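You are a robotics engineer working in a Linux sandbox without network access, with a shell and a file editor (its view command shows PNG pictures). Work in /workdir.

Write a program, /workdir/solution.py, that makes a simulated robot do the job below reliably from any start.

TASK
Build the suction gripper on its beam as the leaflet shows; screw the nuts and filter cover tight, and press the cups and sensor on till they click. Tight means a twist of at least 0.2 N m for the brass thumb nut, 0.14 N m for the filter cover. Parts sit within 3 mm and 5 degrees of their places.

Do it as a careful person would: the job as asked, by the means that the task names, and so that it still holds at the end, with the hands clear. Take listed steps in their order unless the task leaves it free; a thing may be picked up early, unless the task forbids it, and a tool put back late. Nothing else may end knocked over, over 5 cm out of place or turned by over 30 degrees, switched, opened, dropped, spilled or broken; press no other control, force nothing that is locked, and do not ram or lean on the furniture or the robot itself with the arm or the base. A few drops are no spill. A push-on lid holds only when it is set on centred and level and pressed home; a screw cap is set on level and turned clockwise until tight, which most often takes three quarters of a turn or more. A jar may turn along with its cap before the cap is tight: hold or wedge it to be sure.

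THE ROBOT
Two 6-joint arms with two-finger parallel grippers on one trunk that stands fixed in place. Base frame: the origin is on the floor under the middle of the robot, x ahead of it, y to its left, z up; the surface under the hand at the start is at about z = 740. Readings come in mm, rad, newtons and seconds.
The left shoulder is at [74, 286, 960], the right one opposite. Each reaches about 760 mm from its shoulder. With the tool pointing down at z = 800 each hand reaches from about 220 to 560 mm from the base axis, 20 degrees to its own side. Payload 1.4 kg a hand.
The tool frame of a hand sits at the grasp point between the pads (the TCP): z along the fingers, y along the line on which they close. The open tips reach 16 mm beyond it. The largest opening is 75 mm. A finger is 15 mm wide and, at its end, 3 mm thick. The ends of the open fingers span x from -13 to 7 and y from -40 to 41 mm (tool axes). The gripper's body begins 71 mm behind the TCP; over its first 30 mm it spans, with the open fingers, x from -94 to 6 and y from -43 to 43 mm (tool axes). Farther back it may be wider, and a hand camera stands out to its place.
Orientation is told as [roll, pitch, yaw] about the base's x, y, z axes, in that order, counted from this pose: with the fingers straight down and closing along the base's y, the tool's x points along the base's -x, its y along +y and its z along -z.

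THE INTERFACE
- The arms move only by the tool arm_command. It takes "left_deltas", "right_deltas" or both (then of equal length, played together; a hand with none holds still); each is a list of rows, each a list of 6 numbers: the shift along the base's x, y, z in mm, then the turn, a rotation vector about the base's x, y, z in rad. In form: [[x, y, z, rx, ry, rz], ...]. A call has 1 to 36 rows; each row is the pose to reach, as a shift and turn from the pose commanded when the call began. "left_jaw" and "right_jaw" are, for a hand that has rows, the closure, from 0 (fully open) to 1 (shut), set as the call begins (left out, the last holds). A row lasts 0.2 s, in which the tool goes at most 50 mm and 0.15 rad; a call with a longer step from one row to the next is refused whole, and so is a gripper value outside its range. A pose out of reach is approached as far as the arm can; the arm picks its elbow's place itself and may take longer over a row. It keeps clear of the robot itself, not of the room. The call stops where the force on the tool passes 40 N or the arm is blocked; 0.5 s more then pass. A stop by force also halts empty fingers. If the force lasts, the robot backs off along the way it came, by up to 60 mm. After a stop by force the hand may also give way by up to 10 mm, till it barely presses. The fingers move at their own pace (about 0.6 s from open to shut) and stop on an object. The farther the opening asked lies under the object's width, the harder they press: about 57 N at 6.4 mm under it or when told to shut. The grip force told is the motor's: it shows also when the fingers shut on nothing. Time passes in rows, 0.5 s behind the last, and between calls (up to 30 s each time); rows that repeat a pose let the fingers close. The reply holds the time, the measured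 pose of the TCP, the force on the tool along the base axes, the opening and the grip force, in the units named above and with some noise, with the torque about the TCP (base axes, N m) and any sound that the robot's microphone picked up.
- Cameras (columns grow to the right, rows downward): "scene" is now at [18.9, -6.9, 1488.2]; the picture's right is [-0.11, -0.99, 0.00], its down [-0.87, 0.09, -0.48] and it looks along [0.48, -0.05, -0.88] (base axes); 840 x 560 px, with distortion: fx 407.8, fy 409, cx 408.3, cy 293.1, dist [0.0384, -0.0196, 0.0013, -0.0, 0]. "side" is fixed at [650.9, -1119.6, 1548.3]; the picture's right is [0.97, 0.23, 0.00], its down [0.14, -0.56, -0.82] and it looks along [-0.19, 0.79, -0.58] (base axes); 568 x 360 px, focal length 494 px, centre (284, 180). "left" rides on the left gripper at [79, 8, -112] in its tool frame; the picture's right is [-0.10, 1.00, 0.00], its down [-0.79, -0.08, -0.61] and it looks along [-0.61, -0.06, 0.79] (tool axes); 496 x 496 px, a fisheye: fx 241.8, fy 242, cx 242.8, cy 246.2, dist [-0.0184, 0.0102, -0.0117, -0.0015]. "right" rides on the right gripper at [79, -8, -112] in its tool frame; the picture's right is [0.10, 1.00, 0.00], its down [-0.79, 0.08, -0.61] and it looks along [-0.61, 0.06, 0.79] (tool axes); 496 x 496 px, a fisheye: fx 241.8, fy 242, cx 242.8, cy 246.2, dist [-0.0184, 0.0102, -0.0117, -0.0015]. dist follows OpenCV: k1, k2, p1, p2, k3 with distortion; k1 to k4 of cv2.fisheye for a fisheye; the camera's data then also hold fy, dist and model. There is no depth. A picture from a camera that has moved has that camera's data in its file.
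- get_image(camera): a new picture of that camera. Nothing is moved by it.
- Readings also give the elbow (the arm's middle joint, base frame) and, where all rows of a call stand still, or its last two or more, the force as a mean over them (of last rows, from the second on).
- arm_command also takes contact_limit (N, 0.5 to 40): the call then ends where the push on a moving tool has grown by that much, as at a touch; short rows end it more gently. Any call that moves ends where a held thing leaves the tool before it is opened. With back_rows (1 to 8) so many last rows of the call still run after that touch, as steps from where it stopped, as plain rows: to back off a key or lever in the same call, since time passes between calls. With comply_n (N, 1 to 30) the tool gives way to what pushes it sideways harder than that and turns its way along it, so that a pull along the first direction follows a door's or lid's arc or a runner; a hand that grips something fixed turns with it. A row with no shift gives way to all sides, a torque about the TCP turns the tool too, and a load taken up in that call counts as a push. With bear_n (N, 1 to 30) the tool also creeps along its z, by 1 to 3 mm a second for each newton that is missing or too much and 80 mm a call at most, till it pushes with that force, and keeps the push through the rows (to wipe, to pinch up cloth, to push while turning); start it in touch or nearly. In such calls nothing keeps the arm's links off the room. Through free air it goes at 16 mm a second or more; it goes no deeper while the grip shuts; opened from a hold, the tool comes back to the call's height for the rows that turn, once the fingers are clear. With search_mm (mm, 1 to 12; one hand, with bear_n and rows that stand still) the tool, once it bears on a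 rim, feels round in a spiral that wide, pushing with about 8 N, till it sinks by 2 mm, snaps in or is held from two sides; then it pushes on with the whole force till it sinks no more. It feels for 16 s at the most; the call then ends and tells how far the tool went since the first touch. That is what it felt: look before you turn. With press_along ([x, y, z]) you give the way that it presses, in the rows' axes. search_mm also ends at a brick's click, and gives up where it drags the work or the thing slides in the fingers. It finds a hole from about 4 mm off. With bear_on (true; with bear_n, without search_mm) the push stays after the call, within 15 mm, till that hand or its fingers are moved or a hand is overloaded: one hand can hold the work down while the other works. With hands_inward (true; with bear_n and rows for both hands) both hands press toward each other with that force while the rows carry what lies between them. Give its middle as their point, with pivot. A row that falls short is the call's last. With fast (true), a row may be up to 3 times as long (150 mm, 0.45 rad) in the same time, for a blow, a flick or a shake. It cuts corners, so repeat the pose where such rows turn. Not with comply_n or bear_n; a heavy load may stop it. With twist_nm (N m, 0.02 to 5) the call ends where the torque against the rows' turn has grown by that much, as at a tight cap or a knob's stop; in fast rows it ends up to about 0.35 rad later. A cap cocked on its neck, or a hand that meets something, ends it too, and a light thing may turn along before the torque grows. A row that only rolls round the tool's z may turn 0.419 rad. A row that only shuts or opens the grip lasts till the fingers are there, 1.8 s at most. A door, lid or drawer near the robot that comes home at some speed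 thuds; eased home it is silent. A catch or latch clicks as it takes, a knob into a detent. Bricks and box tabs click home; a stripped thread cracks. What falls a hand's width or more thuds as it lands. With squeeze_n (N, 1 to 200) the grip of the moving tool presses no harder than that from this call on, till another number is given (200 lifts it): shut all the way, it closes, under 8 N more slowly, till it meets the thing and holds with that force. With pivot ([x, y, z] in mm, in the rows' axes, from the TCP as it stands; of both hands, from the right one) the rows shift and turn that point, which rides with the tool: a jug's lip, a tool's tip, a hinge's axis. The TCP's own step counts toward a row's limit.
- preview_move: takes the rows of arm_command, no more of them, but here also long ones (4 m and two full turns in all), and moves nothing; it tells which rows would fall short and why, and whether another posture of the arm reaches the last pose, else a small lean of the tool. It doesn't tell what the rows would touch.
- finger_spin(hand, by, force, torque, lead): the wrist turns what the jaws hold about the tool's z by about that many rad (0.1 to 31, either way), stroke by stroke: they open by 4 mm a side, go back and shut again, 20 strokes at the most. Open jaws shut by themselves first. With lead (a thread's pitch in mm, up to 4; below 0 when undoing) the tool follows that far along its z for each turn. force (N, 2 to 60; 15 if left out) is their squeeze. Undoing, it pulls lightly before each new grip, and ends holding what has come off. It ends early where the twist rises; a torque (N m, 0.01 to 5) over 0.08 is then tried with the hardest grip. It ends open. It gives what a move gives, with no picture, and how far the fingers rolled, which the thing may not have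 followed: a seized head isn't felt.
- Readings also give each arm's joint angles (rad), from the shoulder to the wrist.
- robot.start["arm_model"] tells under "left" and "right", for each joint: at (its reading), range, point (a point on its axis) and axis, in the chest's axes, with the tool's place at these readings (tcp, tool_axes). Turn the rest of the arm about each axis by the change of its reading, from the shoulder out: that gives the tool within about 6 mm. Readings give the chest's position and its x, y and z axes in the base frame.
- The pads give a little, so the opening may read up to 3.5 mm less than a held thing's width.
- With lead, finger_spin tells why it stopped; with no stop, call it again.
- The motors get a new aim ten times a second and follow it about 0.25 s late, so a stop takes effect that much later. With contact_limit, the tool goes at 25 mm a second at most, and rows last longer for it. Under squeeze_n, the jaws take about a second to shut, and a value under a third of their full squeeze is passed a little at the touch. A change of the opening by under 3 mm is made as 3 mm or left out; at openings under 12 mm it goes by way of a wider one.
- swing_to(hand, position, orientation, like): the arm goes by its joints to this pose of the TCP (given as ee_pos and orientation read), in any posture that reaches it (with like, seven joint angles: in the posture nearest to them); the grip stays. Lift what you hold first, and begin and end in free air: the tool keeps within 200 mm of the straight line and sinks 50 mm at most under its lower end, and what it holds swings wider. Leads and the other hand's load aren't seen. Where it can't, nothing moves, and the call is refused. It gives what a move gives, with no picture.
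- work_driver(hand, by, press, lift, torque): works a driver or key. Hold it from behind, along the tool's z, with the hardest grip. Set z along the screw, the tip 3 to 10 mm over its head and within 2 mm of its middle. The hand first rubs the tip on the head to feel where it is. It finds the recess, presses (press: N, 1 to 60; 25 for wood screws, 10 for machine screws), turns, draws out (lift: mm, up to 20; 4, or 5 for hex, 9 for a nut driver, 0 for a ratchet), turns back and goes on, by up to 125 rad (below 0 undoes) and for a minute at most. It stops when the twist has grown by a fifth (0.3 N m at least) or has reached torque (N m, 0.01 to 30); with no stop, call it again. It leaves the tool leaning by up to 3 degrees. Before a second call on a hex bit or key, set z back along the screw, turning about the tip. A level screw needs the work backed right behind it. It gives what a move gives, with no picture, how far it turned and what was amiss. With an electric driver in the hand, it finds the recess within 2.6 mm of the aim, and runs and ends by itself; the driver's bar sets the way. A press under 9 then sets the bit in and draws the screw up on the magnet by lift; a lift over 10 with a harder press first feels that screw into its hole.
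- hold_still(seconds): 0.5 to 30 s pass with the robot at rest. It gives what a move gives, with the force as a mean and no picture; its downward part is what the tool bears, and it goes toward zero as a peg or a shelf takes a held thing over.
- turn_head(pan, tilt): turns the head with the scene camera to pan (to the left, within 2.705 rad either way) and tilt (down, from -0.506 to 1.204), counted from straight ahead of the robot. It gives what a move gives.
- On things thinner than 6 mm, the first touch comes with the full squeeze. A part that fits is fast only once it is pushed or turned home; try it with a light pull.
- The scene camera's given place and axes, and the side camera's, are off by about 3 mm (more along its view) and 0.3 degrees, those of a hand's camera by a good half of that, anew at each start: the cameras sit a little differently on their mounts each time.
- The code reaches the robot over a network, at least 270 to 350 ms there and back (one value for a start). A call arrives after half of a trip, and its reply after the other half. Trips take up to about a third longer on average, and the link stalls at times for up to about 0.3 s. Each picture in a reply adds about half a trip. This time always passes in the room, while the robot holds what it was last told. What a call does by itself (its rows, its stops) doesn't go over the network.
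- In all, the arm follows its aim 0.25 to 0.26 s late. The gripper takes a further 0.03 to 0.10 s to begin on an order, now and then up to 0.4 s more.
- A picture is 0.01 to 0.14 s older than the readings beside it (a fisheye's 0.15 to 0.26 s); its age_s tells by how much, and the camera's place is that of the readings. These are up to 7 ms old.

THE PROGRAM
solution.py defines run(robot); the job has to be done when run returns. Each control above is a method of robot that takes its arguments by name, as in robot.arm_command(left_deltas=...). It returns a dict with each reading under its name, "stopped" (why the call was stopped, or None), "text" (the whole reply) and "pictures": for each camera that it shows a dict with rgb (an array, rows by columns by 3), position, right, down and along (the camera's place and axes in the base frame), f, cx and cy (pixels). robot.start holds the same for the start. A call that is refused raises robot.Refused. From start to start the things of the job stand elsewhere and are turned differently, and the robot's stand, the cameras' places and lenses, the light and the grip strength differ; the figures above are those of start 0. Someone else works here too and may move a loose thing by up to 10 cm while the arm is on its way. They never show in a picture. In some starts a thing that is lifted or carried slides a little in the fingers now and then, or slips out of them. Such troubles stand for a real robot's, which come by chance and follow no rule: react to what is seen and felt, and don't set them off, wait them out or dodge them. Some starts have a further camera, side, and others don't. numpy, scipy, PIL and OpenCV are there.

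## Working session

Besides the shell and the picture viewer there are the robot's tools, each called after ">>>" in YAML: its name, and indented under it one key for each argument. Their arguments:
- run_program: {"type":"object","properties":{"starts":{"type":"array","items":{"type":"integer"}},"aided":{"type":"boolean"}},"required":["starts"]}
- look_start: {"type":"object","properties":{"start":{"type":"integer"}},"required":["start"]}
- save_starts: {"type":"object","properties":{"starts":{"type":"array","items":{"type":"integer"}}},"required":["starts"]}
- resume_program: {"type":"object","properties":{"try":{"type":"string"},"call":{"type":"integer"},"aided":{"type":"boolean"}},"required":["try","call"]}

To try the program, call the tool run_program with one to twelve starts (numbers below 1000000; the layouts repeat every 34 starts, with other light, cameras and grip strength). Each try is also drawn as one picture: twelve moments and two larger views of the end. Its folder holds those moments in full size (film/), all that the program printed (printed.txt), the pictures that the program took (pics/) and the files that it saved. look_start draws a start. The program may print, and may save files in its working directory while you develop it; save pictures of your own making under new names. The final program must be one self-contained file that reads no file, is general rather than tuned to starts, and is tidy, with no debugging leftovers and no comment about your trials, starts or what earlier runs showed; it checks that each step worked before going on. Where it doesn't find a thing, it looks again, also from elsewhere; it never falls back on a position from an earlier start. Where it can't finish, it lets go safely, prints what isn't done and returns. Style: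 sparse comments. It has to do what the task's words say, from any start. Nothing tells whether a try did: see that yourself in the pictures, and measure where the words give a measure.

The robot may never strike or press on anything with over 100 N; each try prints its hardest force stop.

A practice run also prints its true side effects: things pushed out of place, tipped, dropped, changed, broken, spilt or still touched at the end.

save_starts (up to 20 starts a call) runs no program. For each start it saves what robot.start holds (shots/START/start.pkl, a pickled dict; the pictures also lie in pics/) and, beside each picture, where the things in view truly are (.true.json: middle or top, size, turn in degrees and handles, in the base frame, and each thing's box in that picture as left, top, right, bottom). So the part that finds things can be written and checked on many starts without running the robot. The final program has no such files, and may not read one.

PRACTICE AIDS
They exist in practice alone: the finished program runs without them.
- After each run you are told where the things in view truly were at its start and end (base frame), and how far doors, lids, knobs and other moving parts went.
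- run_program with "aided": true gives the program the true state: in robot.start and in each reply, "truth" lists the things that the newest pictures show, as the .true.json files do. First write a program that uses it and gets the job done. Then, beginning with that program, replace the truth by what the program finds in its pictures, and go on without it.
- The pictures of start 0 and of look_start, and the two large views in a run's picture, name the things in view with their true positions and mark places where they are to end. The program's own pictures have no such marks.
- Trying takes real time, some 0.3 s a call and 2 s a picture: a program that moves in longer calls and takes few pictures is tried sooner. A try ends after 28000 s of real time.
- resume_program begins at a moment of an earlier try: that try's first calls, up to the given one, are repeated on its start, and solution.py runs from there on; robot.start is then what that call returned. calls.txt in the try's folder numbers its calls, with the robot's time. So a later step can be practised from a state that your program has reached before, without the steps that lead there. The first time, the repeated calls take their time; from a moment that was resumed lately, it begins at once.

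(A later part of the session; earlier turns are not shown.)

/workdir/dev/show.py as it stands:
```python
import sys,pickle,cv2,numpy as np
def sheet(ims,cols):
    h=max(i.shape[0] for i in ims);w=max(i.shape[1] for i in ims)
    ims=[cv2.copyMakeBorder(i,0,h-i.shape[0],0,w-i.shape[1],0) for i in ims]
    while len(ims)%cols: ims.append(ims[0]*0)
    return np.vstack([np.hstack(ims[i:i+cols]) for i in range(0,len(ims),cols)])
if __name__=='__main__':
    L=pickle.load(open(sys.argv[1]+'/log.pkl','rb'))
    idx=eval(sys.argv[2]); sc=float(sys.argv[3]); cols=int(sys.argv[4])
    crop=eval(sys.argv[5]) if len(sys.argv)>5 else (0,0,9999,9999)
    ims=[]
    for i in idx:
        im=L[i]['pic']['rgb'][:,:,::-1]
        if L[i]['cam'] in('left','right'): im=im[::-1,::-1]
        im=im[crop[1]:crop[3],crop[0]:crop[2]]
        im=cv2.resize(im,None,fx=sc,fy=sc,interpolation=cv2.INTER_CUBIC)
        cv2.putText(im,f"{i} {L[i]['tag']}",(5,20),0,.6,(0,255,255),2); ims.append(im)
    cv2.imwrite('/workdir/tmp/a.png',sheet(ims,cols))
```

>>> run_program:
  starts: [7,0,10,8]
  aided: true

```text
start 7: the program ran to its end; ended at 2508 s after 1203 calls; force stops 0; side effects: none; picture: runs/034_start7/film.png
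truly, at the start (base frame, mm): blue cross arm middle [322.0, 29.0, 763.0], turned 153.0 degrees; blue cross arm middle [408.0, 59.0, 763.0], turned 0.0 degrees; blue cross arm middle [338.0, 189.0, 763.0], turned 20.0 degrees; blue cross arm middle [437.0, 247.0, 763.0], turned 2.0 degrees; white filter element middle [647.0, -257.0, 751.0], turned 155.0 degrees; brass thumb nut middle [646.0, 339.0, 747.0], turned -172.0 degrees; red suction cup middle [622.0, -18.0, 751.0], turned -74.0 degrees; red suction cup middle [456.0, -10.0, 751.0], turned 155.0 degrees; brass thumb nut middle [346.0, 303.0, 747.0], turned -73.0 degrees; red suction cup middle [301.0, -98.0, 751.0], turned 40.0 degrees; red suction cup middle [499.0, -104.0, 751.0], turned -175.0 degrees; brass thumb nut middle [287.0, 340.0, 747.0], turned 55.0 degrees; red suction cup middle [371.0, -286.0, 751.0], turned 32.0 degrees; red suction cup middle [612.0, -205.0, 751.0], turned 88.0 degrees; brass thumb nut middle [350.0, 353.0, 747.0], turned 66.0 degrees; red suction cup middle [459.0, 88.0, 751.0], turned 88.0 degrees
truly, at the end (base frame, mm): blue cross arm middle [544.0, -129.0, 781.0], turned -92.0 degrees; blue cross arm middle [543.0, -161.0, 798.0], turned -89.0 degrees; blue cross arm middle [542.0, 116.0, 798.0], turned 90.0 degrees; blue cross arm middle [542.0, 24.0, 798.0], turned 90.0 degrees; white filter element middle [647.0, -257.0, 751.0], turned 155.0 degrees; brass thumb nut middle [646.0, 339.0, 747.0], turned -172.0 degrees; red suction cup middle [397.0, 104.0, 751.0], turned -73.0 degrees; red suction cup middle [456.0, -10.0, 751.0], turned 155.0 degrees; brass thumb nut middle [346.0, 303.0, 747.0], turned -73.0 degrees; red suction cup middle [301.0, -98.0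, 751.0], turned 40.0 degrees; red suction cup middle [499.0, -104.0, 751.0], turned -175.0 degrees; brass thumb nut middle [287.0, 340.0, 747.0], turned 55.0 degrees; red suction cup middle [371.0, -286.0, 751.0], turned 32.0 degrees; red suction cup middle [612.0, -205.0, 751.0], turned 88.0 degrees; brass thumb nut middle [350.0, 353.0, 747.0], turned 66.0 degrees; red suction cup middle [459.0, 88.0, 751.0], turned 88.0 degrees
Stopped: no cross arm was found
Not done: cross arm, nut, nut, nut, nut, cup, cup, cup, cup, cup, cup, cup, cup, filter, cover, sensor

start 0: the program ran to its end; ended at 3370 s after 1416 calls; force stops 17, the hardest at 50 N; side effects: gr arm3 is still touched; gr cup7 is still touched; picture: runs/034_start0/film.png
truly, at the start (base frame, mm): blue cross arm middle [405.0, -115.0, 763.0], turned 9.0 degrees; blue cross arm middle [310.0, 76.0, 763.0], turned -177.0 degrees; blue cross arm middle [464.0, 390.0, 763.0], turned -78.0 degrees; blue cross arm middle [340.0, 307.0, 763.0], turned 0.0 degrees; white filter element middle [619.0, -170.0, 751.0], turned -147.0 degrees; brass thumb nut middle [623.0, 378.0, 747.0], turned 13.0 degrees; red suction cup middle [541.0, -432.0, 751.0], turned -36.0 degrees; red suction cup middle [660.0, -262.0, 751.0], turned 101.0 degrees; brass thumb nut middle [556.0, 32.0, 747.0], turned 22.0 degrees; red suction cup middle [293.0, -297.0, 751.0], turned 53.0 degrees; red suction cup middle [359.0, 77.0, 751.0], turned 28.0 degrees; brass thumb nut middle [296.0, 233.0, 747.0], turned 169.0 degrees; red suction cup middle [572.0, -247.0, 751.0], turned 80.0 degrees; red suction cup middle [246.0, -141.0, 751.0], turned -121.0 degrees; brass thumb nut middle [644.0, 333.0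, 747.0], turned 169.0 degrees; red suction cup middle [402.0, 167.0, 751.0], turned 134.0 degrees
truly, at the end (base frame, mm): blue cross arm middle [496.0, 116.0, 801.0], turned 90.0 degrees; blue cross arm middle [496.0, -161.0, 800.0], turned 90.0 degrees; blue cross arm middle [496.0, -68.0, 800.0], turned -90.0 degrees; blue cross arm middle [496.0, 24.0, 801.0], turned -93.0 degrees; white filter element middle [619.0, -170.0, 751.0], turned -147.0 degrees; brass thumb nut middle [496.0, 116.0, 805.0], turned -59.0 degrees; red suction cup middle [530.0, -166.0, 805.0], turned -84.0 degrees; red suction cup middle [660.0, -262.0, 751.0], turned 101.0 degrees; brass thumb nut middle [496.0, -68.0, 805.0], turned -50.0 degrees; red suction cup middle [293.0, -297.0, 751.0], turned 53.0 degrees; red suction cup middle [522.0, 120.0, 810.0], turned 119.0 degrees; brass thumb nut middle [496.0, 24.0, 805.0], turned 122.0 degrees; red suction cup middle [554.0, -161.0, 822.0], turned 79.0 degrees; red suction cup middle [535.0, -33.0, 751.0], turned -90.0 degrees; brass thumb nut middle [496.0, -161.0, 804.0], turned 107.0 degrees; red suction cup middle [532.0, 186.0, 750.0], turned 106.0 degrees
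Stopped: the left arm was stopped: stopped in row 8 (left hand): the force on the tool passed its limit at 43 N (the readings are from after the stop); the commanded pose is now the measured one
Not done: cup, cup, cup, cup, cup, cup, cup, filter, cover, sensor

start 10: the program ran to its end; ended at 1759 s after 617 calls; force stops 0; side effects: none; picture: runs/034_start10/film.png
truly, at the start (base frame, mm): blue cross arm middle [244.0, 72.0, 763.0], turned 2.0 degrees; blue cross arm middle [312.0, 62.0, 763.0], turned 9.0 degrees; blue cross arm middle [384.0, 92.0, 763.0], turned -3.0 degrees; blue cross arm middle [262.0, 259.0, 763.0], turned 2.0 degrees; white filter element middle [370.0, -284.0, 751.0], turned -150.0 degrees; brass thumb nut middle [515.0, 188.0, 747.0], turned -67.0 degrees; red suction cup middle [361.0, -231.0, 751.0], turned -24.0 degrees; red suction cup middle [215.0, -192.0, 751.0], turned 36.0 degrees; brass thumb nut middle [456.0, 238.0, 755.0], turned 170.0 degrees; red suction cup middle [414.0, -402.0, 751.0], turned -60.0 degrees; red suction cup middle [515.0, -167.0, 751.0], turned -87.0 degrees; brass thumb nut middle [519.0, 348.0, 747.0], turned 9.0 degrees; red suction cup middle [342.0, -420.0, 751.0], turned 103.0 degrees; red suction cup middle [371.0, -137.0, 751.0], turned -119.0 degrees; brass thumb nut middle [195.0, 106.0, 747.0], turned 19.0 degrees; red suction cup middle [535.0, -28.0, 751.0], turned 74.0 degrees
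truly, at the end (base frame, mm): blue cross arm middle [443.0, 116.0, 798.0], turned 90.0 degrees; blue cross arm middle [443.0, -161.0, 798.0], turned -90.0 degrees; blue cross arm middle [443.0, -69.0, 798.0], turned -90.0 degrees; blue cross arm middle [443.0, 24.0, 798.0], turned 91.0 degrees; white filter element middle [370.0, -284.0, 751.0], turned -150.0 degrees; brass thumb nut middle [443.0, 23.0, 803.0], turned -121.0 degrees; red suction cup middle [361.0, -231.0, 751.0], turned -24.0 degrees; red suction cup middle [215.0, -192.0, 751.0], turned 36.0 degrees; brass thumb nut middle [444.0, 116.0, 803.0], turned 162.0 degrees; red suction cup middle [414.0, -402.0, 751.0], turned -60.0 degrees; red suction cup middle [556.0, -291.0, 751.0], turned -108.0 degrees; brass thumb nut middle [443.0, -69.0, 803.0], turned -80.0 degrees; red suction cup middle [342.0, -420.0, 751.0], turned 103.0 degrees; red suction cup middle [371.0, -137.0, 751.0], turned -119.0 degrees; brass thumb nut middle [195.0, 106.0, 747.0], turned 19.0 degrees; red suction cup middle [535.0, -28.0, 751.0], turned 74.0 degrees
Stopped: the left arm fell short
Not done: nut, cup, cup, cup, cup, cup, cup, cup, cup, filter, cover, sensor

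start 8: the program ran to its end; ended at 576 s after 312 calls; force stops 0; side effects: none; picture: runs/034_start8/film.png
truly, at the start (base frame, mm): blue cross arm middle [477.0, 212.0, 763.0], turned -168.0 degrees; blue cross arm middle [675.0, 134.0, 763.0], turned -16.0 degrees; blue cross arm middle [412.0, 277.0, 763.0], turned 4.0 degrees; blue cross arm middle [660.0, 434.0, 763.0], turned -83.0 degrees; white filter element middle [401.0, -232.0, 751.0], turned -78.0 degrees; brass thumb nut middle [482.0, 384.0, 747.0], turned 25.0 degrees; red suction cup middle [429.0, 84.0, 751.0], turned 134.0 degrees; red suction cup middle [514.0, -197.0, 751.0], turned -18.0 degrees; brass thumb nut middle [480.0, 40.0, 747.0], turned -156.0 degrees; red suction cup middle [541.0, 160.0, 751.0], turned 168.0 degrees; red suction cup middle [547.0, -371.0, 751.0], turned -98.0 degrees; brass thumb nut middle [378.0, 387.0, 747.0], turned 99.0 degrees; red suction cup middle [391.0, 154.0, 751.0], turned -52.0 degrees; red suction cup middle [439.0, -318.0, 751.0], turned -37.0 degrees; brass thumb nut middle [696.0, 383.0, 747.0], turned -102.0 degrees; red suction cup middle [494.0, -28.0, 751.0], turned 21.0 degrees
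truly, at the end (base frame, mm): blue cross arm middle [505.0, 233.0, 750.0], turned 169.0 degrees; blue cross arm middle [483.0, 216.0, 759.0], turned -13.0 degrees; blue cross arm middle [593.0, 73.0, 798.0], turned 89.0 degrees; blue cross arm middle [593.0, -18.0, 798.0], turned -90.0 degrees; white filter element middle [401.0, -232.0, 751.0], turned -78.0 degrees; brass thumb nut middle [482.0, 384.0, 747.0], turned 25.0 degrees; red suction cup middle [429.0, 84.0, 751.0], turned 134.0 degrees; red suction cup middle [514.0, -197.0, 751.0], turned -18.0 degrees; brass thumb nut middle [480.0, 40.0, 747.0], turned -156.0 degrees; red suction cup middle [542.0, 160.0, 751.0], turned 168.0 degrees; red suction cup middle [547.0, -371.0, 751.0], turned -98.0 degrees; brass thumb nut middle [378.0, 387.0, 747.0], turned 99.0 degrees; red suction cup middle [391.0, 154.0, 751.0], turned -52.0 degrees; red suction cup middle [439.0, -318.0, 751.0], turned -37.0 degrees; brass thumb nut middle [696.0, 383.0, 747.0], turned -102.0 degrees; red suction cup middle [494.0, -28.0, 751.0], turned 21.0 degrees
Stopped: the fingers did not take the cross arm
Not done: cross arm, nut, nut, nut, nut, cup, cup, cup, cup, cup, cup, cup, cup, filter, cover, sensor
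```

```bash
cd /workdir; du -sh runs/034*; for s in 7 8 10 0; do echo "--- $s"; grep -E "=====|TROUBLE|Error|examine|   !" runs/034_start$s/log.txt | cut -c1-170 | head -42; done
```

```text
1.1G	runs/034_start0
345M	runs/034_start10
1.5G	runs/034_start7
231M	runs/034_start8
--- 7
  65  156.4 =====  11.4 sensor    at [443. -78.] tilt 90 left h((0, 0, 20), 1, 0) o43 pick(-91,45) -> [372.5 250. ] (-45,-30)
  71  181.4 TROUBLE Trouble('a part nearby has been moved')
  79  203.1 =====  12.6 sensor    at [442. -80.] tilt 89 left h((0, 0, 20), 1, 0) o43 pick(-90,45) -> [372.5 250. ] (-15,-25)
  83  211.5 TROUBLE Trouble('a part nearby has been moved')
  91  231.7 =====  13.2 sensor    at [442. -80.] tilt 90 left h((0, 0, 20), 1, 0) o43 pick(-90,45) -> [372.5 250. ] (-45,-30)
  95  239.6 TROUBLE Trouble('a part nearby has been moved')
 103  260.2 =====  13.3 sensor    at [442. -79.] tilt 91 left h((0, 0, 20), 1, 0) o43 pick(-90,45) -> [372.5 250. ] (-45,-30)
 107  268.1 TROUBLE Trouble('a part nearby has been moved')
 115  288.8 =====  13.2 sensor    at [441. -79.] tilt 90 left h((0, 0, 20), 1, 0) o43 pick(-90,45) -> [372.5 250. ] (-45,-30)
 119  296.5 TROUBLE Trouble('a part nearby has been moved')
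 127  317.1 =====   0.2 cross arm at [317.  26.] tilt 0 right h((0, 0, 22), 0, 0) o38 pick(63,20) -> SEAT [ 538. -162.] (0,20)
 217  490.5 examine cross arm 0.02 [-0.33  0.1   4.51 -0.59  0.39 -0.47]
 217  490.5 TROUBLE Trouble('the cross arm does not sit on its seat')
 283  631.4 =====   0.5 cross arm at [403.  59.] tilt 0 right h((0, 0, 22), 0, 0) o38 pick(90,20) -> SEAT [ 538. -162.] (0,20)
 371  804.7 =====   0.6 cross arm at [332. 186.] tilt 0 left h((0, 0, 22), 0, 0) o38 pick(-70,20) -> SEAT [537. 114.] (0,20)
 473 1007.9 =====   4.3 cup       at [616. -19.] tilt 0 left h((0, 0, 13), None, 0) o39 pick(-30,40) -> [392.5 102.5] (-30,40)
 481 1023.7    ! stopped=stopped in row 3 (left hand): the held thing left the tool; the commanded pose is now the measured one stopped in row 3 (left hand)=the held thin
 552 1166.2 =====   1.8 cross arm at [431. 246.] tilt 0 left h((0, 0, 22), 0, 0) o38 pick(-88,25) -> SEAT [537.  22.] (0,25)
 565 1189.6    ! stopped=stopped in row 6 (left hand): the held thing left the tool; the commanded pose is now the measured one stopped in row 6 (left hand)=the held thin
 565 1189.6 TROUBLE Trouble('the left arm was stopped: stopped in row 6 (left hand): the held thing left the tool; the commanded pose is now the measured one')
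 568 1193.3 TROUBLE Trouble('the cross arm is not in the fingers')
 634 1337.2 =====   1.3 cross arm at [420. 245.] tilt 0 left h((0, 0, 22), 0, 0) o38 pick(-69,25) -> SEAT [537.  22.] (0,25)
 722 1510.1 TROUBLE Trouble('no cross arm was found')
 782 1634.2 TROUBLE Trouble('no cross arm was found')
 842 1758.1 TROUBLE Trouble('no cross arm was found')
 902 1882.3 TROUBLE Trouble('no cross arm was found')
 962 2006.5 TROUBLE Trouble('no cross arm was found')
1022 2130.9 TROUBLE Trouble('no cross arm was found')
1082 2254.9 TROUBLE Trouble('no cross arm was found')
1142 2379.0 TROUBLE Trouble('no cross arm was found')
1202 2502.5 TROUBLE Trouble('no cross arm was found')
--- 8
  34   75.0 =====   1.2 cross arm at [475. 211.] tilt 0 left h((0, 0, 22), 0, 0) o38 pick(-78,25) -> SEAT [591. 171.] (0,25)
  67  144.2 =====   2.8 cross arm at [410. 283.] tilt 0 left h((0, 0, 22), 0, 0) o38 pick(-86,30) -> SEAT [591.  79.] (0,30)
  92  190.3 =====   4.4 cross arm at [657. 439.] tilt 0 left h((0, 0, 22), 0, 0) o38 pick(7,50) -> SEAT [592. -13.] (0,50)
 119  239.7 =====  15.4 cross arm at [673. 143.] tilt 0 left h((0, -56.3, 35), None, 0) o27 pick(-30,45) -> [427.5 310. ] (-45,45)
 135  271.6 TROUBLE Trouble('the cross arm is not in the fingers')
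 143  292.7 =====  34.2 cross arm at [520. 237.] tilt 72 left h((0, -56.3, 35), None, 0) o20 pick(-11,5) -> [432.5 317.5] (-30,-5)
 151  309.5 TROUBLE Trouble('the fingers did not take the cross arm')
 153  313.1 =====  33.2 cross arm at [519. 236.] tilt 72 left h((0, -56.3, 35), None, 0) o20 pick(-11,5) -> [432.5 317.5] (-30,-5)
 161  325.9 TROUBLE Trouble('the fingers did not take the cross arm')
 163  329.5 =====  31.8 cross arm at [519. 236.] tilt 72 left h((0, -56.3, 35), None, 0) o20 pick(-11,5) -> [432.5 317.5] (-30,-5)
 171  341.9 TROUBLE Trouble('the fingers did not take the cross arm')
 173  345.5 =====  31.2 cross arm at [519. 236.] tilt 72 left h((0, -56.3, 35), None, 0) o20 pick(-11,5) -> [432.5 317.5] (-30,-5)
 181  358.3 TROUBLE Trouble('the fingers did not take the cross arm')
 183  362.1 =====  30.5 cross arm at [519. 236.] tilt 71 left h((0, -56.3, 35), None, 0) o20 pick(-11,5) -> [432.5 317.5] (-30,-5)
 190  373.5 TROUBLE Trouble('the fingers did not take the cross arm')
 192  377.1 =====  29.9 cross arm at [519. 236.] tilt 71 left h((0, -56.3, 35), None, 0) o20 pick(-11,5) -> [432.5 317.5] (-30,-10)
 199  388.7 TROUBLE Trouble('the fingers did not take the cross arm')
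 201  392.5 =====  29.6 cross arm at [519. 236.] tilt 71 left h((0, -56.3, 35), None, 0) o27 pick(-11,10) -> [432.5 317.5] (-30,-5)
 211  408.2 TROUBLE Trouble('the fingers did not take the cross arm')
 213  411.8 =====  29.8 cross arm at [519. 236.] tilt 71 left h((0, -56.3, 35), None, 0) o27 pick(-11,5) -> [432.5 317.5] (-30,-10)
 222  425.9 TROUBLE Trouble('the fingers did not take the cross arm')
 224  429.5 =====  29.9 cross arm at [519. 237.] tilt 71 left h((0, -56.3, 35), None, 0) o27 pick(-11,15) -> [432.5 317.5] (-30,0)
 237  449.8 TROUBLE Trouble('the fingers did not take the cross arm')
 239  453.4 =====  29.3 cross arm at [519. 236.] tilt 72 left h((0, -56.3, 35), None, 0) o27 pick(-11,10) -> [432.5 317.5] (-30,-5)
 246  464.9 TROUBLE Trouble('the fingers did not take the cross arm')
 248  468.5 =====  29.1 cross arm at [518. 236.] tilt 71 left h((0, -56.3, 35), None, 0) o27 pick(-11,15) -> [432.5 317.5] (-30,0)
 258  484.2 TROUBLE Trouble('the fingers did not take the cross arm')
 260  487.8 =====  29.2 cross arm at [518. 236.] tilt 72 left h((0, -56.3, 35), None, 0) o27 pick(-11,15) -> [432.5 317.5] (-30,0)
 267  499.2 TROUBLE Trouble('the fingers did not take the cross arm')
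 269  502.8 =====  29.3 cross arm at [518. 236.] tilt 71 left h((0, -56.3, 35), None, 0) o27 pick(-11,10) -> [432.5 317.5] (-30,-5)
 279  518.5 TROUBLE Trouble('the fingers did not take the cross arm')
 281  522.3 =====  28.9 cross arm at [518. 236.] tilt 71 left h((0, -56.3, 35), None, 0) o27 pick(-11,15) -> [432.5 317.5] (-30,0)
 288  533.8 TROUBLE Trouble('the fingers did not take the cross arm')
 290  537.5 =====  28.8 cross arm at [518. 236.] tilt 71 left h((0, -56.3, 35), None, 0) o27 pick(-11,20) -> [432.5 317.5] (-30,5)
 299  551.7 TROUBLE Trouble('the fingers did not take the cross arm')
 301  555.4 =====  28.9 cross arm at [518. 236.] tilt 72 left h((0, -56.3, 35), None, 0) o27 pick(-11,15) -> [432.5 317.5] (-30,0)
 310  569.9 TROUBLE Trouble('the fingers did not take the cross arm')
--- 10
  30   61.3 =====   0.6 cross arm at [386.  94.] tilt 0 right h((0, 0, 22), 0, 0) o38 pick(87,20) -> SEAT [445. -67.] (0,20)
  56  121.2 =====   3.1 cup       at [ 517. -166.] tilt 0 right h((0, 0, 13), None, 0) o39 pick(15,20) -> [ 560. -290.] (0,20)
  76  155.2 =====   0.6 cross arm at [314.  63.] tilt 0 right h((0, 0, 22), 0, 0) o38 pick(99,20) -> SEAT [ 446. -159.] (0,20)
  80  164.6 TROUBLE Trouble('a part nearby has been moved')
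  88  186.3 =====   0.6 cross arm at [312.  68.] tilt 0 right h((0, 0, 22), 0, 0) o38 pick(99,20) -> SEAT [ 446. -159.] (0,20)
 115  238.9 =====   0.6 cross arm at [247.  73.] tilt 0 left h((0, 0, 22), 0, 0) o38 pick(-88,20) -> SEAT [445. 117.] (0,20)
 144  293.5 =====   1.7 cross arm at [262. 262.] tilt 0 left h((0, 0, 22), 0, 0) o38 pick(-87,15) -> SEAT [445.  25.] (0,15)
 168  339.2 =====   0.1 nut       at [520. 350.] tilt 0 left h((0, 0, 13), None, 0) o42 pick(7,20) -> SEAT [445. -67.] (-45,20)
 259  671.0    ! stopped=stopped in row 10 (right hand): the torque grew by the amount asked; the commanded pose is now the measured one stopped in row 10 (right hand)=th
 277  697.3 =====   0.1 nut       at [515. 190.] tilt 0 left h((0, 0, 13), None, 0) o42 pick(-15,20) -> SEAT [445.  25.] (-38,20)
 363 1016.0    ! stopped=stopped in row 16 (left hand): the torque grew by the amount asked; the commanded pose is now the measured one stopped in row 16 (left hand)=the 
 381 1043.7 =====   0.5 nut       at [457. 240.] tilt 0 left h((0, 0, 13), None, 0) o42 pick(-52,20) -> SEAT [445. 117.] (-22,20)
 467 1357.6    ! stopped=stopped in row 8 (left hand): the torque grew by the amount asked; the commanded pose is now the measured one stopped in row 8 (left hand)=the to
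 483 1381.1 =====   4.2 nut       at [197. 107.] tilt 0 right h((0, 0, 13), None, 0) o42 pick(150,45) -> SEAT [ 446. -159.] (22,45)
 488 1398.1    ! right hand out of reach, approached as far as the arm can=row 1 (row 1: the arm would meet the robot's body; short by 11.0 mm and 0.017 rad)
 488 1398.1 TROUBLE Trouble('the right arm fell short')
 490 1401.7 =====   4.6 nut       at [191. 111.] tilt 0 left h((0, 0, 13), None, 0) o42 pick(-22,-5) -> [287.5 -12.5] (-60,-5)
 494 1416.3 TROUBLE Trouble('the nut is not where it was')
 503 1437.7    ! left hand out of reach, approached as far as the arm can=row 2 (row 2: the arm would meet the robot's body; short by 4.0 mm and 0.0 rad)
 503 1437.7 TROUBLE Trouble('the left arm fell short')
 511 1460.0    ! left hand out of reach, approached as far as the arm can=row 2 (row 2: the arm would meet the robot's body; short by 6.0 mm and 0.0 rad)
 511 1460.0 TROUBLE Trouble('the left arm fell short')
 519 1482.4    ! left hand out of reach, approached as far as the arm can=row 2 (row 2: the arm would meet the robot's body; short by 5.0 mm and 0.0 rad)
 519 1482.4 TROUBLE Trouble('the left arm fell short')
 527 1504.6    ! left hand out of reach, approached as far as the arm can=row 2 (row 2: the arm would meet the robot's body; short by 4.0 mm and 0.0 rad)
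 527 1504.6 TROUBLE Trouble('the left arm fell short')
 535 1527.1    ! left hand out of reach, approached as far as the arm can=row 3 (row 3: the arm would meet the robot's body; short by 10.0 mm and 0.017 rad)
 535 1527.1 TROUBLE Trouble('the left arm fell short')
 543 1549.3    ! left hand out of reach, approached as far as the arm can=row 2 (row 2: the arm would meet the robot's body; short by 6.0 mm and 0.0 rad)
 543 1549.3 TROUBLE Trouble('the left arm fell short')
 551 1571.5    ! left hand out of reach, approached as far as the arm can=row 2 (row 2: the arm would meet the robot's body; short by 6.0 mm and 0.0 rad)
 551 1571.5 TROUBLE Trouble('the left arm fell short')
 559 1593.7    ! left hand out of reach, approached as far as the arm can=row 2 (row 2: the arm would meet the robot's body; short by 5.0 mm and 0.0 rad)
 559 1593.7 TROUBLE Trouble('the left arm fell short')
 567 1616.4    ! left hand out of reach, approached as far as the arm can=row 3 (row 3: the arm would meet the robot's body; short by 10.0 mm and 0.0 rad)
 567 1616.4 TROUBLE Trouble('the left arm fell short')
 575 1638.6    ! left hand out of reach, approached as far as the arm can=row 2 (row 2: the arm would meet the robot's body; short by 4.0 mm and 0.0 rad)
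 575 1638.6 TROUBLE Trouble('the left arm fell short')
 583 1660.9    ! left hand out of reach, approached as far as the arm can=row 2 (row 2: the arm would meet the robot's body; short by 4.0 mm and 0.0 rad)
 583 1660.9 TROUBLE Trouble('the left arm fell short')
 591 1683.1    ! left hand out of reach, approached as far as the arm can=row 2 (row 2: the arm would meet the robot's body; short by 5.0 mm and 0.0 rad)
 591 1683.1 TROUBLE Trouble('the left arm fell short')
--- 0
  30   62.3 =====   0.4 cross arm at [ 405. -112.] tilt 0 left h((0, 0, 22), 0, 0) o38 pick(-81,20) -> SEAT [493. 118.] (0,20)
  59  128.4 =====   0.4 cross arm at [310.  79.] tilt 0 right h((0, 0, 22), 0, 0) o38 pick(93,20) -> SEAT [ 494. -158.] (0,20)
 108  222.1 =====   3.2 nut       at [555.  36.] tilt 0 left h((0, 0, 13), None, 0) o42 pick(-30,25) -> [327.5  27.5] (-45,25)
 129  264.7 =====   1.8 cross arm at [340. 312.] tilt 0 left h((0, 0, 22), 0, 0) o38 pick(90,20) -> SEAT [493.  26.] (0,20)
 159  321.9 =====   5.7 cross arm at [463. 394.] tilt 0 left h((0, 28, 22), 0, 0) o38 pick(12,40) -> SEAT [493. -66.] (0,40)
 189  377.5 =====   0.1 nut       at [297. 238.] tilt 0 left h((0, 0, 13), None, 0) o42 pick(-22,20) -> SEAT [493.  26.] (-30,20)
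 273  701.1    ! stopped=stopped in row 9 (left hand): the torque grew by the amount asked; the commanded pose is now the measured one stopped in row 9 (left hand)=the to
 294  733.6 =====   0.1 nut       at [328.  27.] tilt 0 right h((0, 0, 13), None, 0) o42 pick(52,15) -> SEAT [493. -66.] (22,15)
 383 1052.8    ! stopped=stopped in row 14 (right hand): the torque grew by the amount asked; the commanded pose is now the measured one stopped in row 14 (right hand)=th
 403 1083.2 =====   0.3 nut       at [620. 380.] tilt 0 left h((0, 0, 13), None, 0) o42 pick(7,25) -> SEAT [493. 118.] (-22,25)
 486 1407.7    ! stopped=stopped in row 9 (left hand): the torque grew by the amount asked; the commanded pose is now the measured one stopped in row 9 (left hand)=the to
 506 1439.0 =====   5.5 nut       at [640. 334.] tilt 0 left h((0, 0, 13), None, 0) o34 pick(-22,40) -> SEAT [ 494. -158.] (-45,40)
 609 1798.3    ! stopped=stopped in row 8 (right hand): the torque grew by the amount asked; the commanded pose is now the measured one stopped in row 8 (right hand)=the 
 628 1828.0 =====   0.1 cup       at [ 543. -430.] tilt 0 right h((0, 0, 13), None, 0) o39 pick(-15,20) -> SEAT [ 550. -157.] (15,20)
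 659 1882.9 TROUBLE Trouble('the cup is not in the fingers')
 725 2021.3 =====   0.1 cup       at [ 572. -244.] tilt 0 right h((0, 0, 13), None, 0) o39 pick(7,20) -> SEAT [ 550. -157.] (15,20)
 767 2090.2    ! stopped=stopped in row 3 (right hand): the arm was blocked (hand on something outside); the commanded pose is now the measured one stopped in row 3 (righ
 777 2110.9 examine cup 0.66 [-0.06 -0.85  0.86 -0.85 -0.35 -0.  ]
 777 2110.9 TROUBLE Trouble('the cup did not click')
 801 2150.6    ! stopped=stopped in row 3 (right hand): the arm was blocked (hand on something outside); the commanded pose is now the measured one stopped in row 3 (righ
 811 2171.1 examine cup 0.65 [-0.37 -0.5   1.07 -0.08 -0.53 -0.  ]
 811 2171.1 TROUBLE Trouble('the cup did not click')
 820 2189.1    ! stopped=stopped in row 5 (right hand): the held thing left the tool; the commanded pose is now the measured one stopped in row 5 (right hand)=the held th
 820 2189.1 TROUBLE Trouble('the right arm was stopped: stopped in row 5 (right hand): the held thing left the tool; the commanded pose is now the measured one')
 849 2238.9 examine cup 0.68 [-0.04 -0.87  1.24 -0.25 -0.49  0.  ]
 849 2238.9 TROUBLE Trouble('the cup did not click')
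 865 2267.2    ! heard=snap
 927 2392.5 =====   0.1 cup       at [402. 170.] tilt 0 left h((0, 0, 13), None, 0) o39 pick(-22,20) -> SEAT [549. 119.] (-22,20)
 934 2408.1    ! stopped=stopped in row 4 (left hand): the held thing left the tool; the commanded pose is now the measured one stopped in row 4 (left hand)=the held thin
 973 2469.5    ! stopped=stopped in row 3 (left hand): the arm was blocked (hand on something outside); the commanded pose is now the measured one stopped in row 3 (left 
 983 2488.9 examine cup 0.08 [-0.1  -0.07  3.14 -0.62  0.12  0.  ]
 983 2488.9 TROUBLE Trouble('the cup does not sit on its seat')
1049 2631.2 =====   0.1 cup       at [359.  80.] tilt 0 left h((0, 0, 13), None, 0) o39 pick(-38,20) -> SEAT [550. 119.] (-22,20)
1076 2681.4 examine cup 0.09 [-0.29  0.34  9.36 -0.61  0.4  -0.  ]
1076 2681.4 TROUBLE Trouble('the cup does not sit on its seat')
1142 2823.1 =====   0.2 cup       at [ 246. -139.] tilt 0 right h((0, 0, 13), None, 0) o39 pick(60,20) -> SEAT [550. -65.] (22,20)
1178 2890.3    ! stopped=stopped in row 10 (right hand): the held thing left the tool; the commanded pose is now the measured one stopped in row 10 (right hand)=the held 
1189 2910.5 examine cup 0.04 [ 0.1  -0.46  0.43  0.04  0.61  0.  ]
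1189 2910.5 TROUBLE Trouble('the cup does not sit on its seat')
1255 3051.6 =====   0.5 cup       at [414.  28.] tilt 0 left h((0, 0, 13), None, 0) o39 pick(-7,20) -> SEAT [550. 119.] (-22,20)
1269 3081.0    ! stopped=stopped in row 8 (left hand): the held thing left the tool; the commanded pose is now the measured one stopped in row 8 (left hand)=the held thin
1269 3081.0 TROUBLE Trouble('the left arm was stopped: stopped in row 8 (left hand): the held thing left the tool; the commanded pose is now the measured one')
```

```bash
cd /workdir; for s in 7 0 10 8; do d=runs/034_start$s; echo "--- $s"; ls -la --time-style=full-iso $d | awk '{print $5,$7,$9}' | head -20;  ls -l --time-style=full-iso $d/ck | awk 'NR>1{print substr($7,1,8),$9}' | sort | tr '\n' ' ' | cut -c1-1200; echo; grep checkpoint $d/log.txt | tail -1; ls $d/pics | wc -l; done; du -sh runs/034_start7/*
```

```text
--- 7
  
4096 18:25:14.464240004 .
4096 17:41:26.086160157 ..
374252385 18:23:10.065231649 calls.pkl
28673 00:00:00.000000000 calls.txt
4096 18:20:30.130323422 ck
4096 18:25:14.392240001 film
1306802 00:00:00.000000000 film.png
55285 18:23:05.928235306 log.txt
36864 18:23:05.095858815 pics
135 18:23:10.065231649 printed.txt
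223 17:41:26.090831237 solution.py
20480 18:23:05.176235278 v
17:42:52 36.pkl 17:44:22 73.pkl 17:44:50 85.pkl 17:45:16 97.pkl 17:45:39 109.pkl 17:46:03 121.pkl 17:49:15 219.pkl 17:51:42 313.pkl 17:54:37 415.pkl 17:56:52 494.pkl 17:58:43 570.pkl 18:01:25 663.pkl 18:02:46 724.pkl 18:05:12 784.pkl 18:08:08 844.pkl 18:10:42 904.pkl 18:13:39 964.pkl 18:16:09 1024.pkl 18:18:39 1084.pkl 18:20:30 1144.pkl 

1144 2383.9 checkpoint cpu 119
1000
--- 0
  
4096 19:01:32.396319605 .
4096 17:41:26.086160157 ..
279589303 18:59:20.128490993 calls.pkl
34562 00:00:00.000000000 calls.txt
4096 18:50:26.268295259 ck
4096 19:01:32.316319602 film
1213214 00:00:00.000000000 film.png
83740 18:59:20.128490993 log.txt
28672 18:59:12.293027100 pics
262 18:59:20.128490993 printed.txt
223 17:41:26.040789930 solution.py
16384 18:59:12.432314490 v
17:42:31 30.pkl 17:43:30 59.pkl 17:45:10 108.pkl 17:45:47 129.pkl 17:46:46 159.pkl 17:47:47 189.pkl 17:48:35 215.pkl 17:53:51 294.pkl 17:54:41 321.pkl 18:00:02 403.pkl 18:00:45 426.pkl 18:08:42 506.pkl 18:11:16 548.pkl 18:20:32 628.pkl 18:22:13 661.pkl 18:26:14 751.pkl 18:27:38 779.pkl 18:29:21 813.pkl 18:29:49 822.pkl 18:30:57 851.pkl 18:32:03 869.pkl 18:35:31 955.pkl 18:37:12 985.pkl 18:41:41 1078.pkl 18:47:16 1191.pkl 18:50:26 1274.pkl 

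1274 3089.1 checkpoint cpu 67
740
--- 10
  
4096 18:16:03.792219877 .
4096 17:41:26.086160157 ..
86684493 18:14:23.029870302 calls.pkl
14693 00:00:00.000000000 calls.txt
4096 18:13:59.086629450 ck
4096 18:16:03.736219875 film
1202777 00:00:00.000000000 film.png
32845 18:14:15.017029410 log.txt
12288 18:14:06.534366936 pics
110 18:14:23.029870302 printed.txt
223 17:41:23.964143861 solution.py
4096 18:14:06.560215592 v
17:42:26 30.pkl 17:43:17 56.pkl 17:43:51 76.pkl 17:44:02 82.pkl 17:45:15 115.pkl 17:46:12 144.pkl 17:46:58 168.pkl 17:47:54 196.pkl 17:53:09 277.pkl 17:54:05 307.pkl 17:59:21 381.pkl 18:00:04 406.pkl 18:07:09 483.pkl 18:07:34 490.pkl 18:07:59 496.pkl 18:08:19 505.pkl 18:08:37 513.pkl 18:08:54 521.pkl 18:09:21 529.pkl 18:09:49 537.pkl 18:10:17 545.pkl 18:10:45 553.pkl 18:11:12 561.pkl 18:11:39 569.pkl 18:12:07 577.pkl 18:12:36 585.pkl 18:13:05 593.pkl 18:13:35 601.pkl 18:13:59 609.pkl 

 609 1731.2 checkpoint cpu 28
226
--- 8
  
4096 17:50:29.056163784 .
4096 17:41:26.086160157 ..
57902981 17:49:58.337274905 calls.pkl
7193 00:00:00.000000000 calls.txt
4096 17:49:43.476247581 ck
4096 17:50:29.024163782 film
1154819 00:00:00.000000000 film.png
21123 17:49:55.433292528 log.txt
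4096 17:49:49.786730885 pics
151 17:49:58.337274905 printed.txt
223 17:41:25.757036787 solution.py
4096 17:49:49.876162352 v
17:42:45 34.pkl 17:43:45 67.pkl 17:44:34 92.pkl 17:45:27 119.pkl 17:46:03 137.pkl 17:46:34 153.pkl 17:46:46 163.pkl 17:46:59 173.pkl 17:47:13 183.pkl 17:47:26 192.pkl 17:47:38 201.pkl 17:47:55 213.pkl 17:48:12 224.pkl 17:48:28 239.pkl 17:48:40 248.pkl 17:48:54 260.pkl 17:49:05 269.pkl 17:49:19 281.pkl 17:49:30 290.pkl 17:49:43 301.pkl 

 301  555.4 checkpoint cpu 42
152
357M	runs/034_start7/calls.pkl
32K	runs/034_start7/calls.txt
11M	runs/034_start7/ck
2.7M	runs/034_start7/film
1.3M	runs/034_start7/film.png
60K	runs/034_start7/log.txt
179M	runs/034_start7/pics
4.0K	runs/034_start7/printed.txt
4.0K	runs/034_start7/solution.py
892M	runs/034_start7/v
```

```bash
cd /workdir; awk '$1>=628 && $1<=660' runs/034_start0/log.txt | grep -v "look " | cut -c1-190;  awk '$1>=725 && $1<=870' runs/034_start0/log.txt | grep -vE "look |absent|blob" | cut -c1-150
```

```text
 628 1828.0   measure nut 0.52 109 [-0.04 -0.49 -0.79 -0.39  0.77 -0.  ]
 628 1828.0 checkpoint cpu 32
 628 1828.0 =====   0.1 cup       at [ 543. -430.] tilt 0 right h((0, 0, 13), None, 0) o39 pick(-15,20) -> SEAT [ 550. -157.] (15,20)
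 630 1832.7   refit cup 0.84 96 [-1.45  1.28 -0.99 -0.    0.    0.  ] [ 542.91 -430.13  751.5 ]
 632 1835.7   refit cup 0.56 141 [-0.43 -1.4  -0.21 -0.    0.   -0.  ] [ 541.45 -428.85  750.51]
 633 1838.3 at grasp [-0.31  0.85 -0.64 -0.11  0.2   0.44]
 634 1840.3 closed 19.0 3.3 [([542.0, -432.0, 751.0], 1, -37.0, [740.0, 763.0])]
 637 1846.3   parent 0.31 221 [-0.   -0.29 -0.01  0.03 -0.    0.69]
 637 1846.3   held cup 0.36 93 [-0.1   0.24 -0.03  0.09  0.11  0.  ] 19.0
 637 1846.3   slid? 0.42 93 [ 1.14  0.62 -0.81  0.6  -1.76 -0.  ]
 637 1846.3    absent? cup [ 549.32 -156.73  845.54] 0.36 93.0 1.0
 643 1855.0   parent 0.39 206 [ 0.03 -0.11 -0.    0.01  0.01 -0.59]
 643 1855.0   held cup 0.46 93 [0.48 0.39 0.75 0.18 0.04 0.  ] 19.0
 643 1855.0   slid? 0.49 89 [ 1.    0.54  0.4   0.35 -0.62  0.01]
 644 1857.1 hover [0.6 0. ] [ 1.29  0.14 10.87] [-0.1   0.58] [([549.0, -160.0, 837.0], 1, -8.0, [825.0, 848.0])]
 645 1861.2 twirl cup [0.72 1.34 6.58] [5.12 0.18 0.8 ] 18.9
 653 1872.2   parent 0.46 207 [ 0.02 -0.22 -0.01  0.02  0.02 -0.43]
 653 1872.2   held cup 0.08 91 [ 0.42 -0.5   0.31 -0.09 -0.    0.  ] 18.9
 653 1872.2   slid? 0.44 84 [ 2.02  0.43  2.81  1.15 -5.54  0.08]
 657 1878.7 hover [-1.4  0. ] [-1.19  0.07  9.36] [-4.98 -0.22] [([543.0, -161.0, 835.0], 11, -19.0, [822.0, 849.0])]
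 658 1882.9 twirl cup [-5.3   2.24 -1.46] [3.06 0.22 1.3 ] 21.6
 659 1882.9   parent 0.45 204 [-0.02 -0.15 -0.    0.02  0.    0.08]
 659 1882.9   held cup 0.13 85 [ 0.65 -0.17  0.58  0.    0.1   0.  ] 21.6
 659 1882.9   slid? 0.14 88 [ 0.41  0.07  0.57 -0.85  3.    0.02]
 659 1882.9    absent? cup [ 542.9  -157.06  822.3 ] 0.13 85.31 0.0
 659 1882.9 TROUBLE Trouble('the cup is not in the fingers')
 725 2021.3 =====   0.1 cup       at [ 572. -244.] tilt 0 right h((0, 0, 13), None, 0) o39 pick(7,20) -> SEAT [ 550. -157.] (15,20)
 728 2028.5   refit cup 0.82 96 [ 0.56  0.12 -0.01 -0.   -0.    0.  ] [ 571.98 -243.92  751.5 ]
 730 2031.3   refit cup 0.59 137 [-0.03 -0.51 -0.14 -0.   -0.    0.  ] [ 572.54 -243.8   751.49]
 735 2039.8 at grasp [ 0.16  0.17  0.53 -0.16  0.13 -0.18]
 736 2041.8 closed 20.2 1.4 [([572.0, -248.0, 752.0], 1, 80.0, [740.0, 763.0])]
 739 2046.3   parent 0.14 205 [ 0.   -0.05 -0.    0.    0.   -0.13]
 739 2046.3   held cup 0.36 94 [ 0.15  0.06  0.21 -0.    0.03  0.  ] 20.2
 739 2046.3   slid? 0.41 88 [ 0.87  0.27 -0.32  0.73 -2.69 -0.  ]
 744 2053.4   parent 0.4 207 [-0.    0.32  0.01 -0.02  0.01 -0.37]
 744 2053.4   held cup 0.37 93 [ 0.1   0.1   0.16 -0.09 -0.24 -0.  ] 20.2
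 744 2053.4   slid? 0.45 86 [ 0.91  0.34 -0.3   0.78 -3.05  0.02]
 745 2055.6 hover [-0.2  0. ] [ 0.34 -0.38  9.83] [-0.25 -0.18] [([550.0, -160.0, 834.0], 1, 87.0, [823.0, 846.0])]
 746 2059.7 twirl cup [-0.9  -0.68  2.72] [6.32 0.79 0.2 ] 20.7
 747 2059.7   parent 0.39 209 [ 0.02 -0.25 -0.    0.03  0.01  0.59]
 747 2059.7   held cup 0.33 88 [ 0.06  0.43  0.25  0.02 -0.33 -0.  ] 20.7
 747 2059.7   slid? 0.38 83 [-0.1   0.25  0.46  0.61 -2.14 -0.01]
 747 2059.7 ONPIN cup right [-1.34 -0.24  2.22] [ 0.17 -0.12] [([548.0, -161.0, 827.0], 1, 87.0, [815.0, 838.0])]
 751 2065.7   measure cup 0.79 99 [ 0.15 -0.44  0.02  0.9   0.59  0.  ]
 751 2065.7 checkpoint cpu 38
 751 2065.7 press cup right [15. 20.]
 757 2075.7   force 6 [-1.27 -0.55 22.03] [-0.79  0.31  2.48]
 758 2077.2   force 9 [-1.4  -0.56 21.55] [1.69 0.33 5.46]
 759 2078.6   force 12 [-0.34 -0.52 20.49] [ 1.98 -0.45  8.47]
 760 2080.1   force 15 [ 0.02 -0.51 16.49] [ 1.6  -0.25  8.94]
 761 2081.5   force 18 [ 1.4  -0.47 13.41] [-0.27  0.02 11.44]
 762 2083.0   force 21 [ 1.78 -0.46 13.  ] [ 0.23 -0.1  14.82]
 763 2084.4   force 24 [ 2.61 -0.44 11.6 ] [-1.5  -0.04 17.68]
 764 2085.9   force 27 [ 0.83 -0.49  9.56] [ 0.99  0.11 19.76]
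 765 2087.3   force 30 [ 0.54 -0.5   7.64] [ 0.45 -0.11 23.12]
 766 2088.8   force 33 [ 0.58 -0.5   4.35] [ 2.17  0.72 24.62]
 767 2090.2    ! stopped=stopped in row 3 (right hand): the arm was blocked (hand on something outside); the commanded pose is now the measured one st
 767 2090.2   force 36 [ 7.15 -0.67 12.4 ] [ 1.45  0.66 26.31]
 771 2096.8   measure cup 0.59 121 [ 0.23 -0.45  0.32  1.01  0.56  0.  ]
 771 2096.8 pressed False 0.32 [([549.0, -161.0, 827.0], 0, 89.0, [815.0, 838.0])]
 777 2110.9 examine cup 0.66 [-0.06 -0.85  0.86 -0.85 -0.35 -0.  ]
 777 2110.9 TROUBLE Trouble('the cup did not click')
 779 2115.6 checkpoint cpu 39
 779 2115.6 press cup right [15. 20.]
 791 2136.2   force 6 [-0.54  0.01 22.71] [-1.73 -0.35  2.57]
 792 2137.7   force 9 [-1.13 -0.01 22.14] [0.28 0.29 5.53]
 793 2139.1   force 12 [-0.95 -0.   20.75] [ 0.4  -0.44  7.57]
 794 2140.6   force 15 [ 0.96  0.05 16.79] [1.38 0.28 9.21]
 795 2142.0   force 18 [ 0.35  0.03 14.33] [ 0.95  0.16 12.04]
 796 2143.4   force 21 [ 0.13  0.03 13.35] [ 1.12  0.08 14.51]
 797 2144.9   force 24 [ 0.12  0.1  12.4 ] [-0.37  0.27 18.04]
 798 2146.3   force 27 [-0.73  0.08 10.16] [-0.8   0.46 21.31]
 799 2147.8   force 30 [-1.33  0.06  7.82] [-2.17  0.49 24.21]
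 800 2149.3   force 33 [-2.6   0.21  3.44] [-0.05  0.12 25.48]
 801 2150.6    ! stopped=stopped in row 3 (right hand): the arm was blocked (hand on something outside); the commanded pose is now the measured one st
 801 2150.6   force 36 [ 4.57  0.41 14.93] [ 0.19  0.49 26.88]
 805 2157.2   measure cup 0.7 117 [ 0.12 -0.35  0.62  0.41 -0.42 -0.  ]
 805 2157.2 pressed False 0.62 [([548.0, -161.0, 827.0], 0, 88.0, [815.0, 838.0])]
 811 2171.1 examine cup 0.65 [-0.37 -0.5   1.07 -0.08 -0.53 -0.  ]
 811 2171.1 TROUBLE Trouble('the cup did not click')
 813 2175.5 checkpoint cpu 39
 813 2175.5 press cup right [15. 20.]
 820 2189.1    ! stopped=stopped in row 5 (right hand): the held thing left the tool; the commanded pose is now the measured one stopped in row 5 (rig
 820 2189.1 TROUBLE Trouble('the right arm was stopped: stopped in row 5 (right hand): the held thing left the tool; the commanded pose is now the mea
 822 2192.8 checkpoint cpu 39
 822 2192.8 press cup right [15. 20.]
 829 2203.8   force 6 [ 1.76  0.77 24.46] [-0.51 -0.07  0.96]
 830 2205.2   force 9 [ 0.93  0.74 22.9 ] [-0.94 -0.3   3.65]
 831 2206.7   force 12 [ 0.92  1.11 22.91] [0.59 0.39 6.31]
 832 2208.2   force 15 [ 2.31  1.15 19.3 ] [ 0.6  -0.16  8.28]
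 833 2209.7   force 18 [ 3.42  1.18 17.8 ] [ 1.95  0.36 10.19]
 834 2211.1   force 21 [ 4.73  1.21 15.14] [ 1.12  0.43 14.9 ]
 835 2212.6   force 24 [ 4.73  1.21 15.14] [ 1.09  0.24 16.06]
 836 2214.0   force 27 [ 3.39  1.18 12.29] [ 2.41  0.25 18.54]
 837 2215.5   force 30 [ 3.89  1.19 11.42] [ 0.87  0.47 21.52]
 838 2216.9   force 33 [3.89 1.55 9.52] [ 2.77  0.88 23.95]
 839 2218.4   force 36 [2.62 1.52 4.13] [ 3.22  0.8  24.84]
 843 2224.7   measure cup 0.78 92 [ 0.24 -0.37  0.86  0.37  0.73 -0.  ]
 843 2224.7 pressed False 0.86 [([549.0, -161.0, 827.0], 0, 77.0, [815.0, 838.0])]
 849 2238.9 examine cup 0.68 [-0.04 -0.87  1.24 -0.25 -0.49  0.  ]
 849 2238.9 TROUBLE Trouble('the cup did not click')
 851 2243.3 checkpoint cpu 40
 851 2243.3 press cup right [15. 20.]
 859 2258.5   force 6 [-1.    0.34 23.38] [0.7  0.04 3.26]
 860 2259.9   force 9 [-1.84  0.31 21.83] [ 1.03 -0.04  5.4 ]
 861 2261.4   force 12 [-1.34  0.33 19.27] [ 1.8  -0.22  8.11]
 862 2262.8   force 15 [-1.7   0.32 16.6 ] [ 2.14 -0.54  8.66]
 863 2264.3   force 18 [-2.3   0.3  16.03] [ 2.02 -0.27 11.79]
 864 2265.7   force 21 [-2.86  0.28 14.77] [ 1.7   0.49 14.74]
 865 2267.2    ! heard=snap
 865 2267.2   force 24 [-4.57  0.23 12.62] [ 1.44 -0.21 18.61]
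 869 2272.9   measure cup 0.78 100 [ 0.17 -0.35 -0.52  0.45  0.78 -0.  ]
 869 2272.9 pressed True -0.52 [([549.0, -161.0, 825.0], 0, 79.0, [814.0, 837.0])]
 869 2272.9 checkpoint cpu 40
```

```bash
cd /workdir; cat dev/sv.py; ls runs/034_start0/v | awk -F_ '$1>=628 && $1<=780' | tr '\n' ' '
```

```text
"""sv.py RUN "glob,glob" [k] [cols] [crop around first body, px] : overlays of saved views -> tmp/a.png"""
import sys,glob;sys.path.insert(0,'/workdir/dev')
from prog import *
from show import sheet
k=float(sys.argv[3]) if len(sys.argv)>3 else 2;cols=int(sys.argv[4]) if len(sys.argv)>4 else 3;crop=int(sys.argv[5]) if len(sys.argv)>5 else 0
ims=[]
for f in sorted(sum((glob.glob(f'/workdir/runs/{sys.argv[1]}/v/{g}.pkl') for g in sys.argv[2].split(',')),[])):
    v,Ts,shapes,others=pickle.load(open(f,'rb'));v.image=v.image.astype(np.float32);B=[Body(s[0],T,s[1]) if isinstance(s,tuple) else Body(s,T) for s,T in zip(shapes,Ts)]
    im=overlay(v,B if len(sys.argv)<7 else [],[o for o in others if all(norm(o.p-b.p)>1e-6 for b in B)],k)
    if crop:
        u=v.project(apply(B[0].T,B[0].shape.centre));u=(v.lens.size-1-u if v.lens.fisheye else u)
        im=cv2.getRectSubPix(im,(int(2*crop*k),int(2*crop*k)),tuple(float(x) for x in k*u))
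    cv2.putText(im,f.split('/')[-1][:-4],(5,18),0,.6,(0,255,255),2);ims.append(im)
cv2.imwrite('/workdir/tmp/a.png',sheet(ims,cols))
0628_measure.pkl 0630_refit.pkl 0632_refit.pkl 0637_held.pkl 0643_held.pkl 0653_held.pkl 0659_held.pkl 0663_inspect.pkl 0665_inspect.pkl 0667_inspect.pkl 0669_s0.pkl 0671_s1.pkl 0673_s2.pkl 0675_s3.pkl 0677_s4.pkl 0679_s5.pkl 0681_s6.pkl 0684_s0.pkl 0686_s1.pkl 0688_s2.pkl 0690_s3.pkl 0692_s4.pkl 0694_s5.pkl 0696_s6.pkl 0698_s0.pkl 0700_s1.pkl 0702_s2.pkl 0704_s3.pkl 0706_s4.pkl 0708_s5.pkl 0710_s6.pkl 0713_s0.pkl 0715_s1.pkl 0717_s2.pkl 0719_s3.pkl 0721_s4.pkl 0723_s5.pkl 0725_s6.pkl 0728_refit.pkl 0730_refit.pkl 0739_held.pkl 0744_held.pkl 0747_held.pkl 0751_measure.pkl 0771_measure.pkl 0773_inspect.pkl 0775_inspect.pkl 0777_inspect.pkl 
```

View /workdir/runs/034_start0/film.png

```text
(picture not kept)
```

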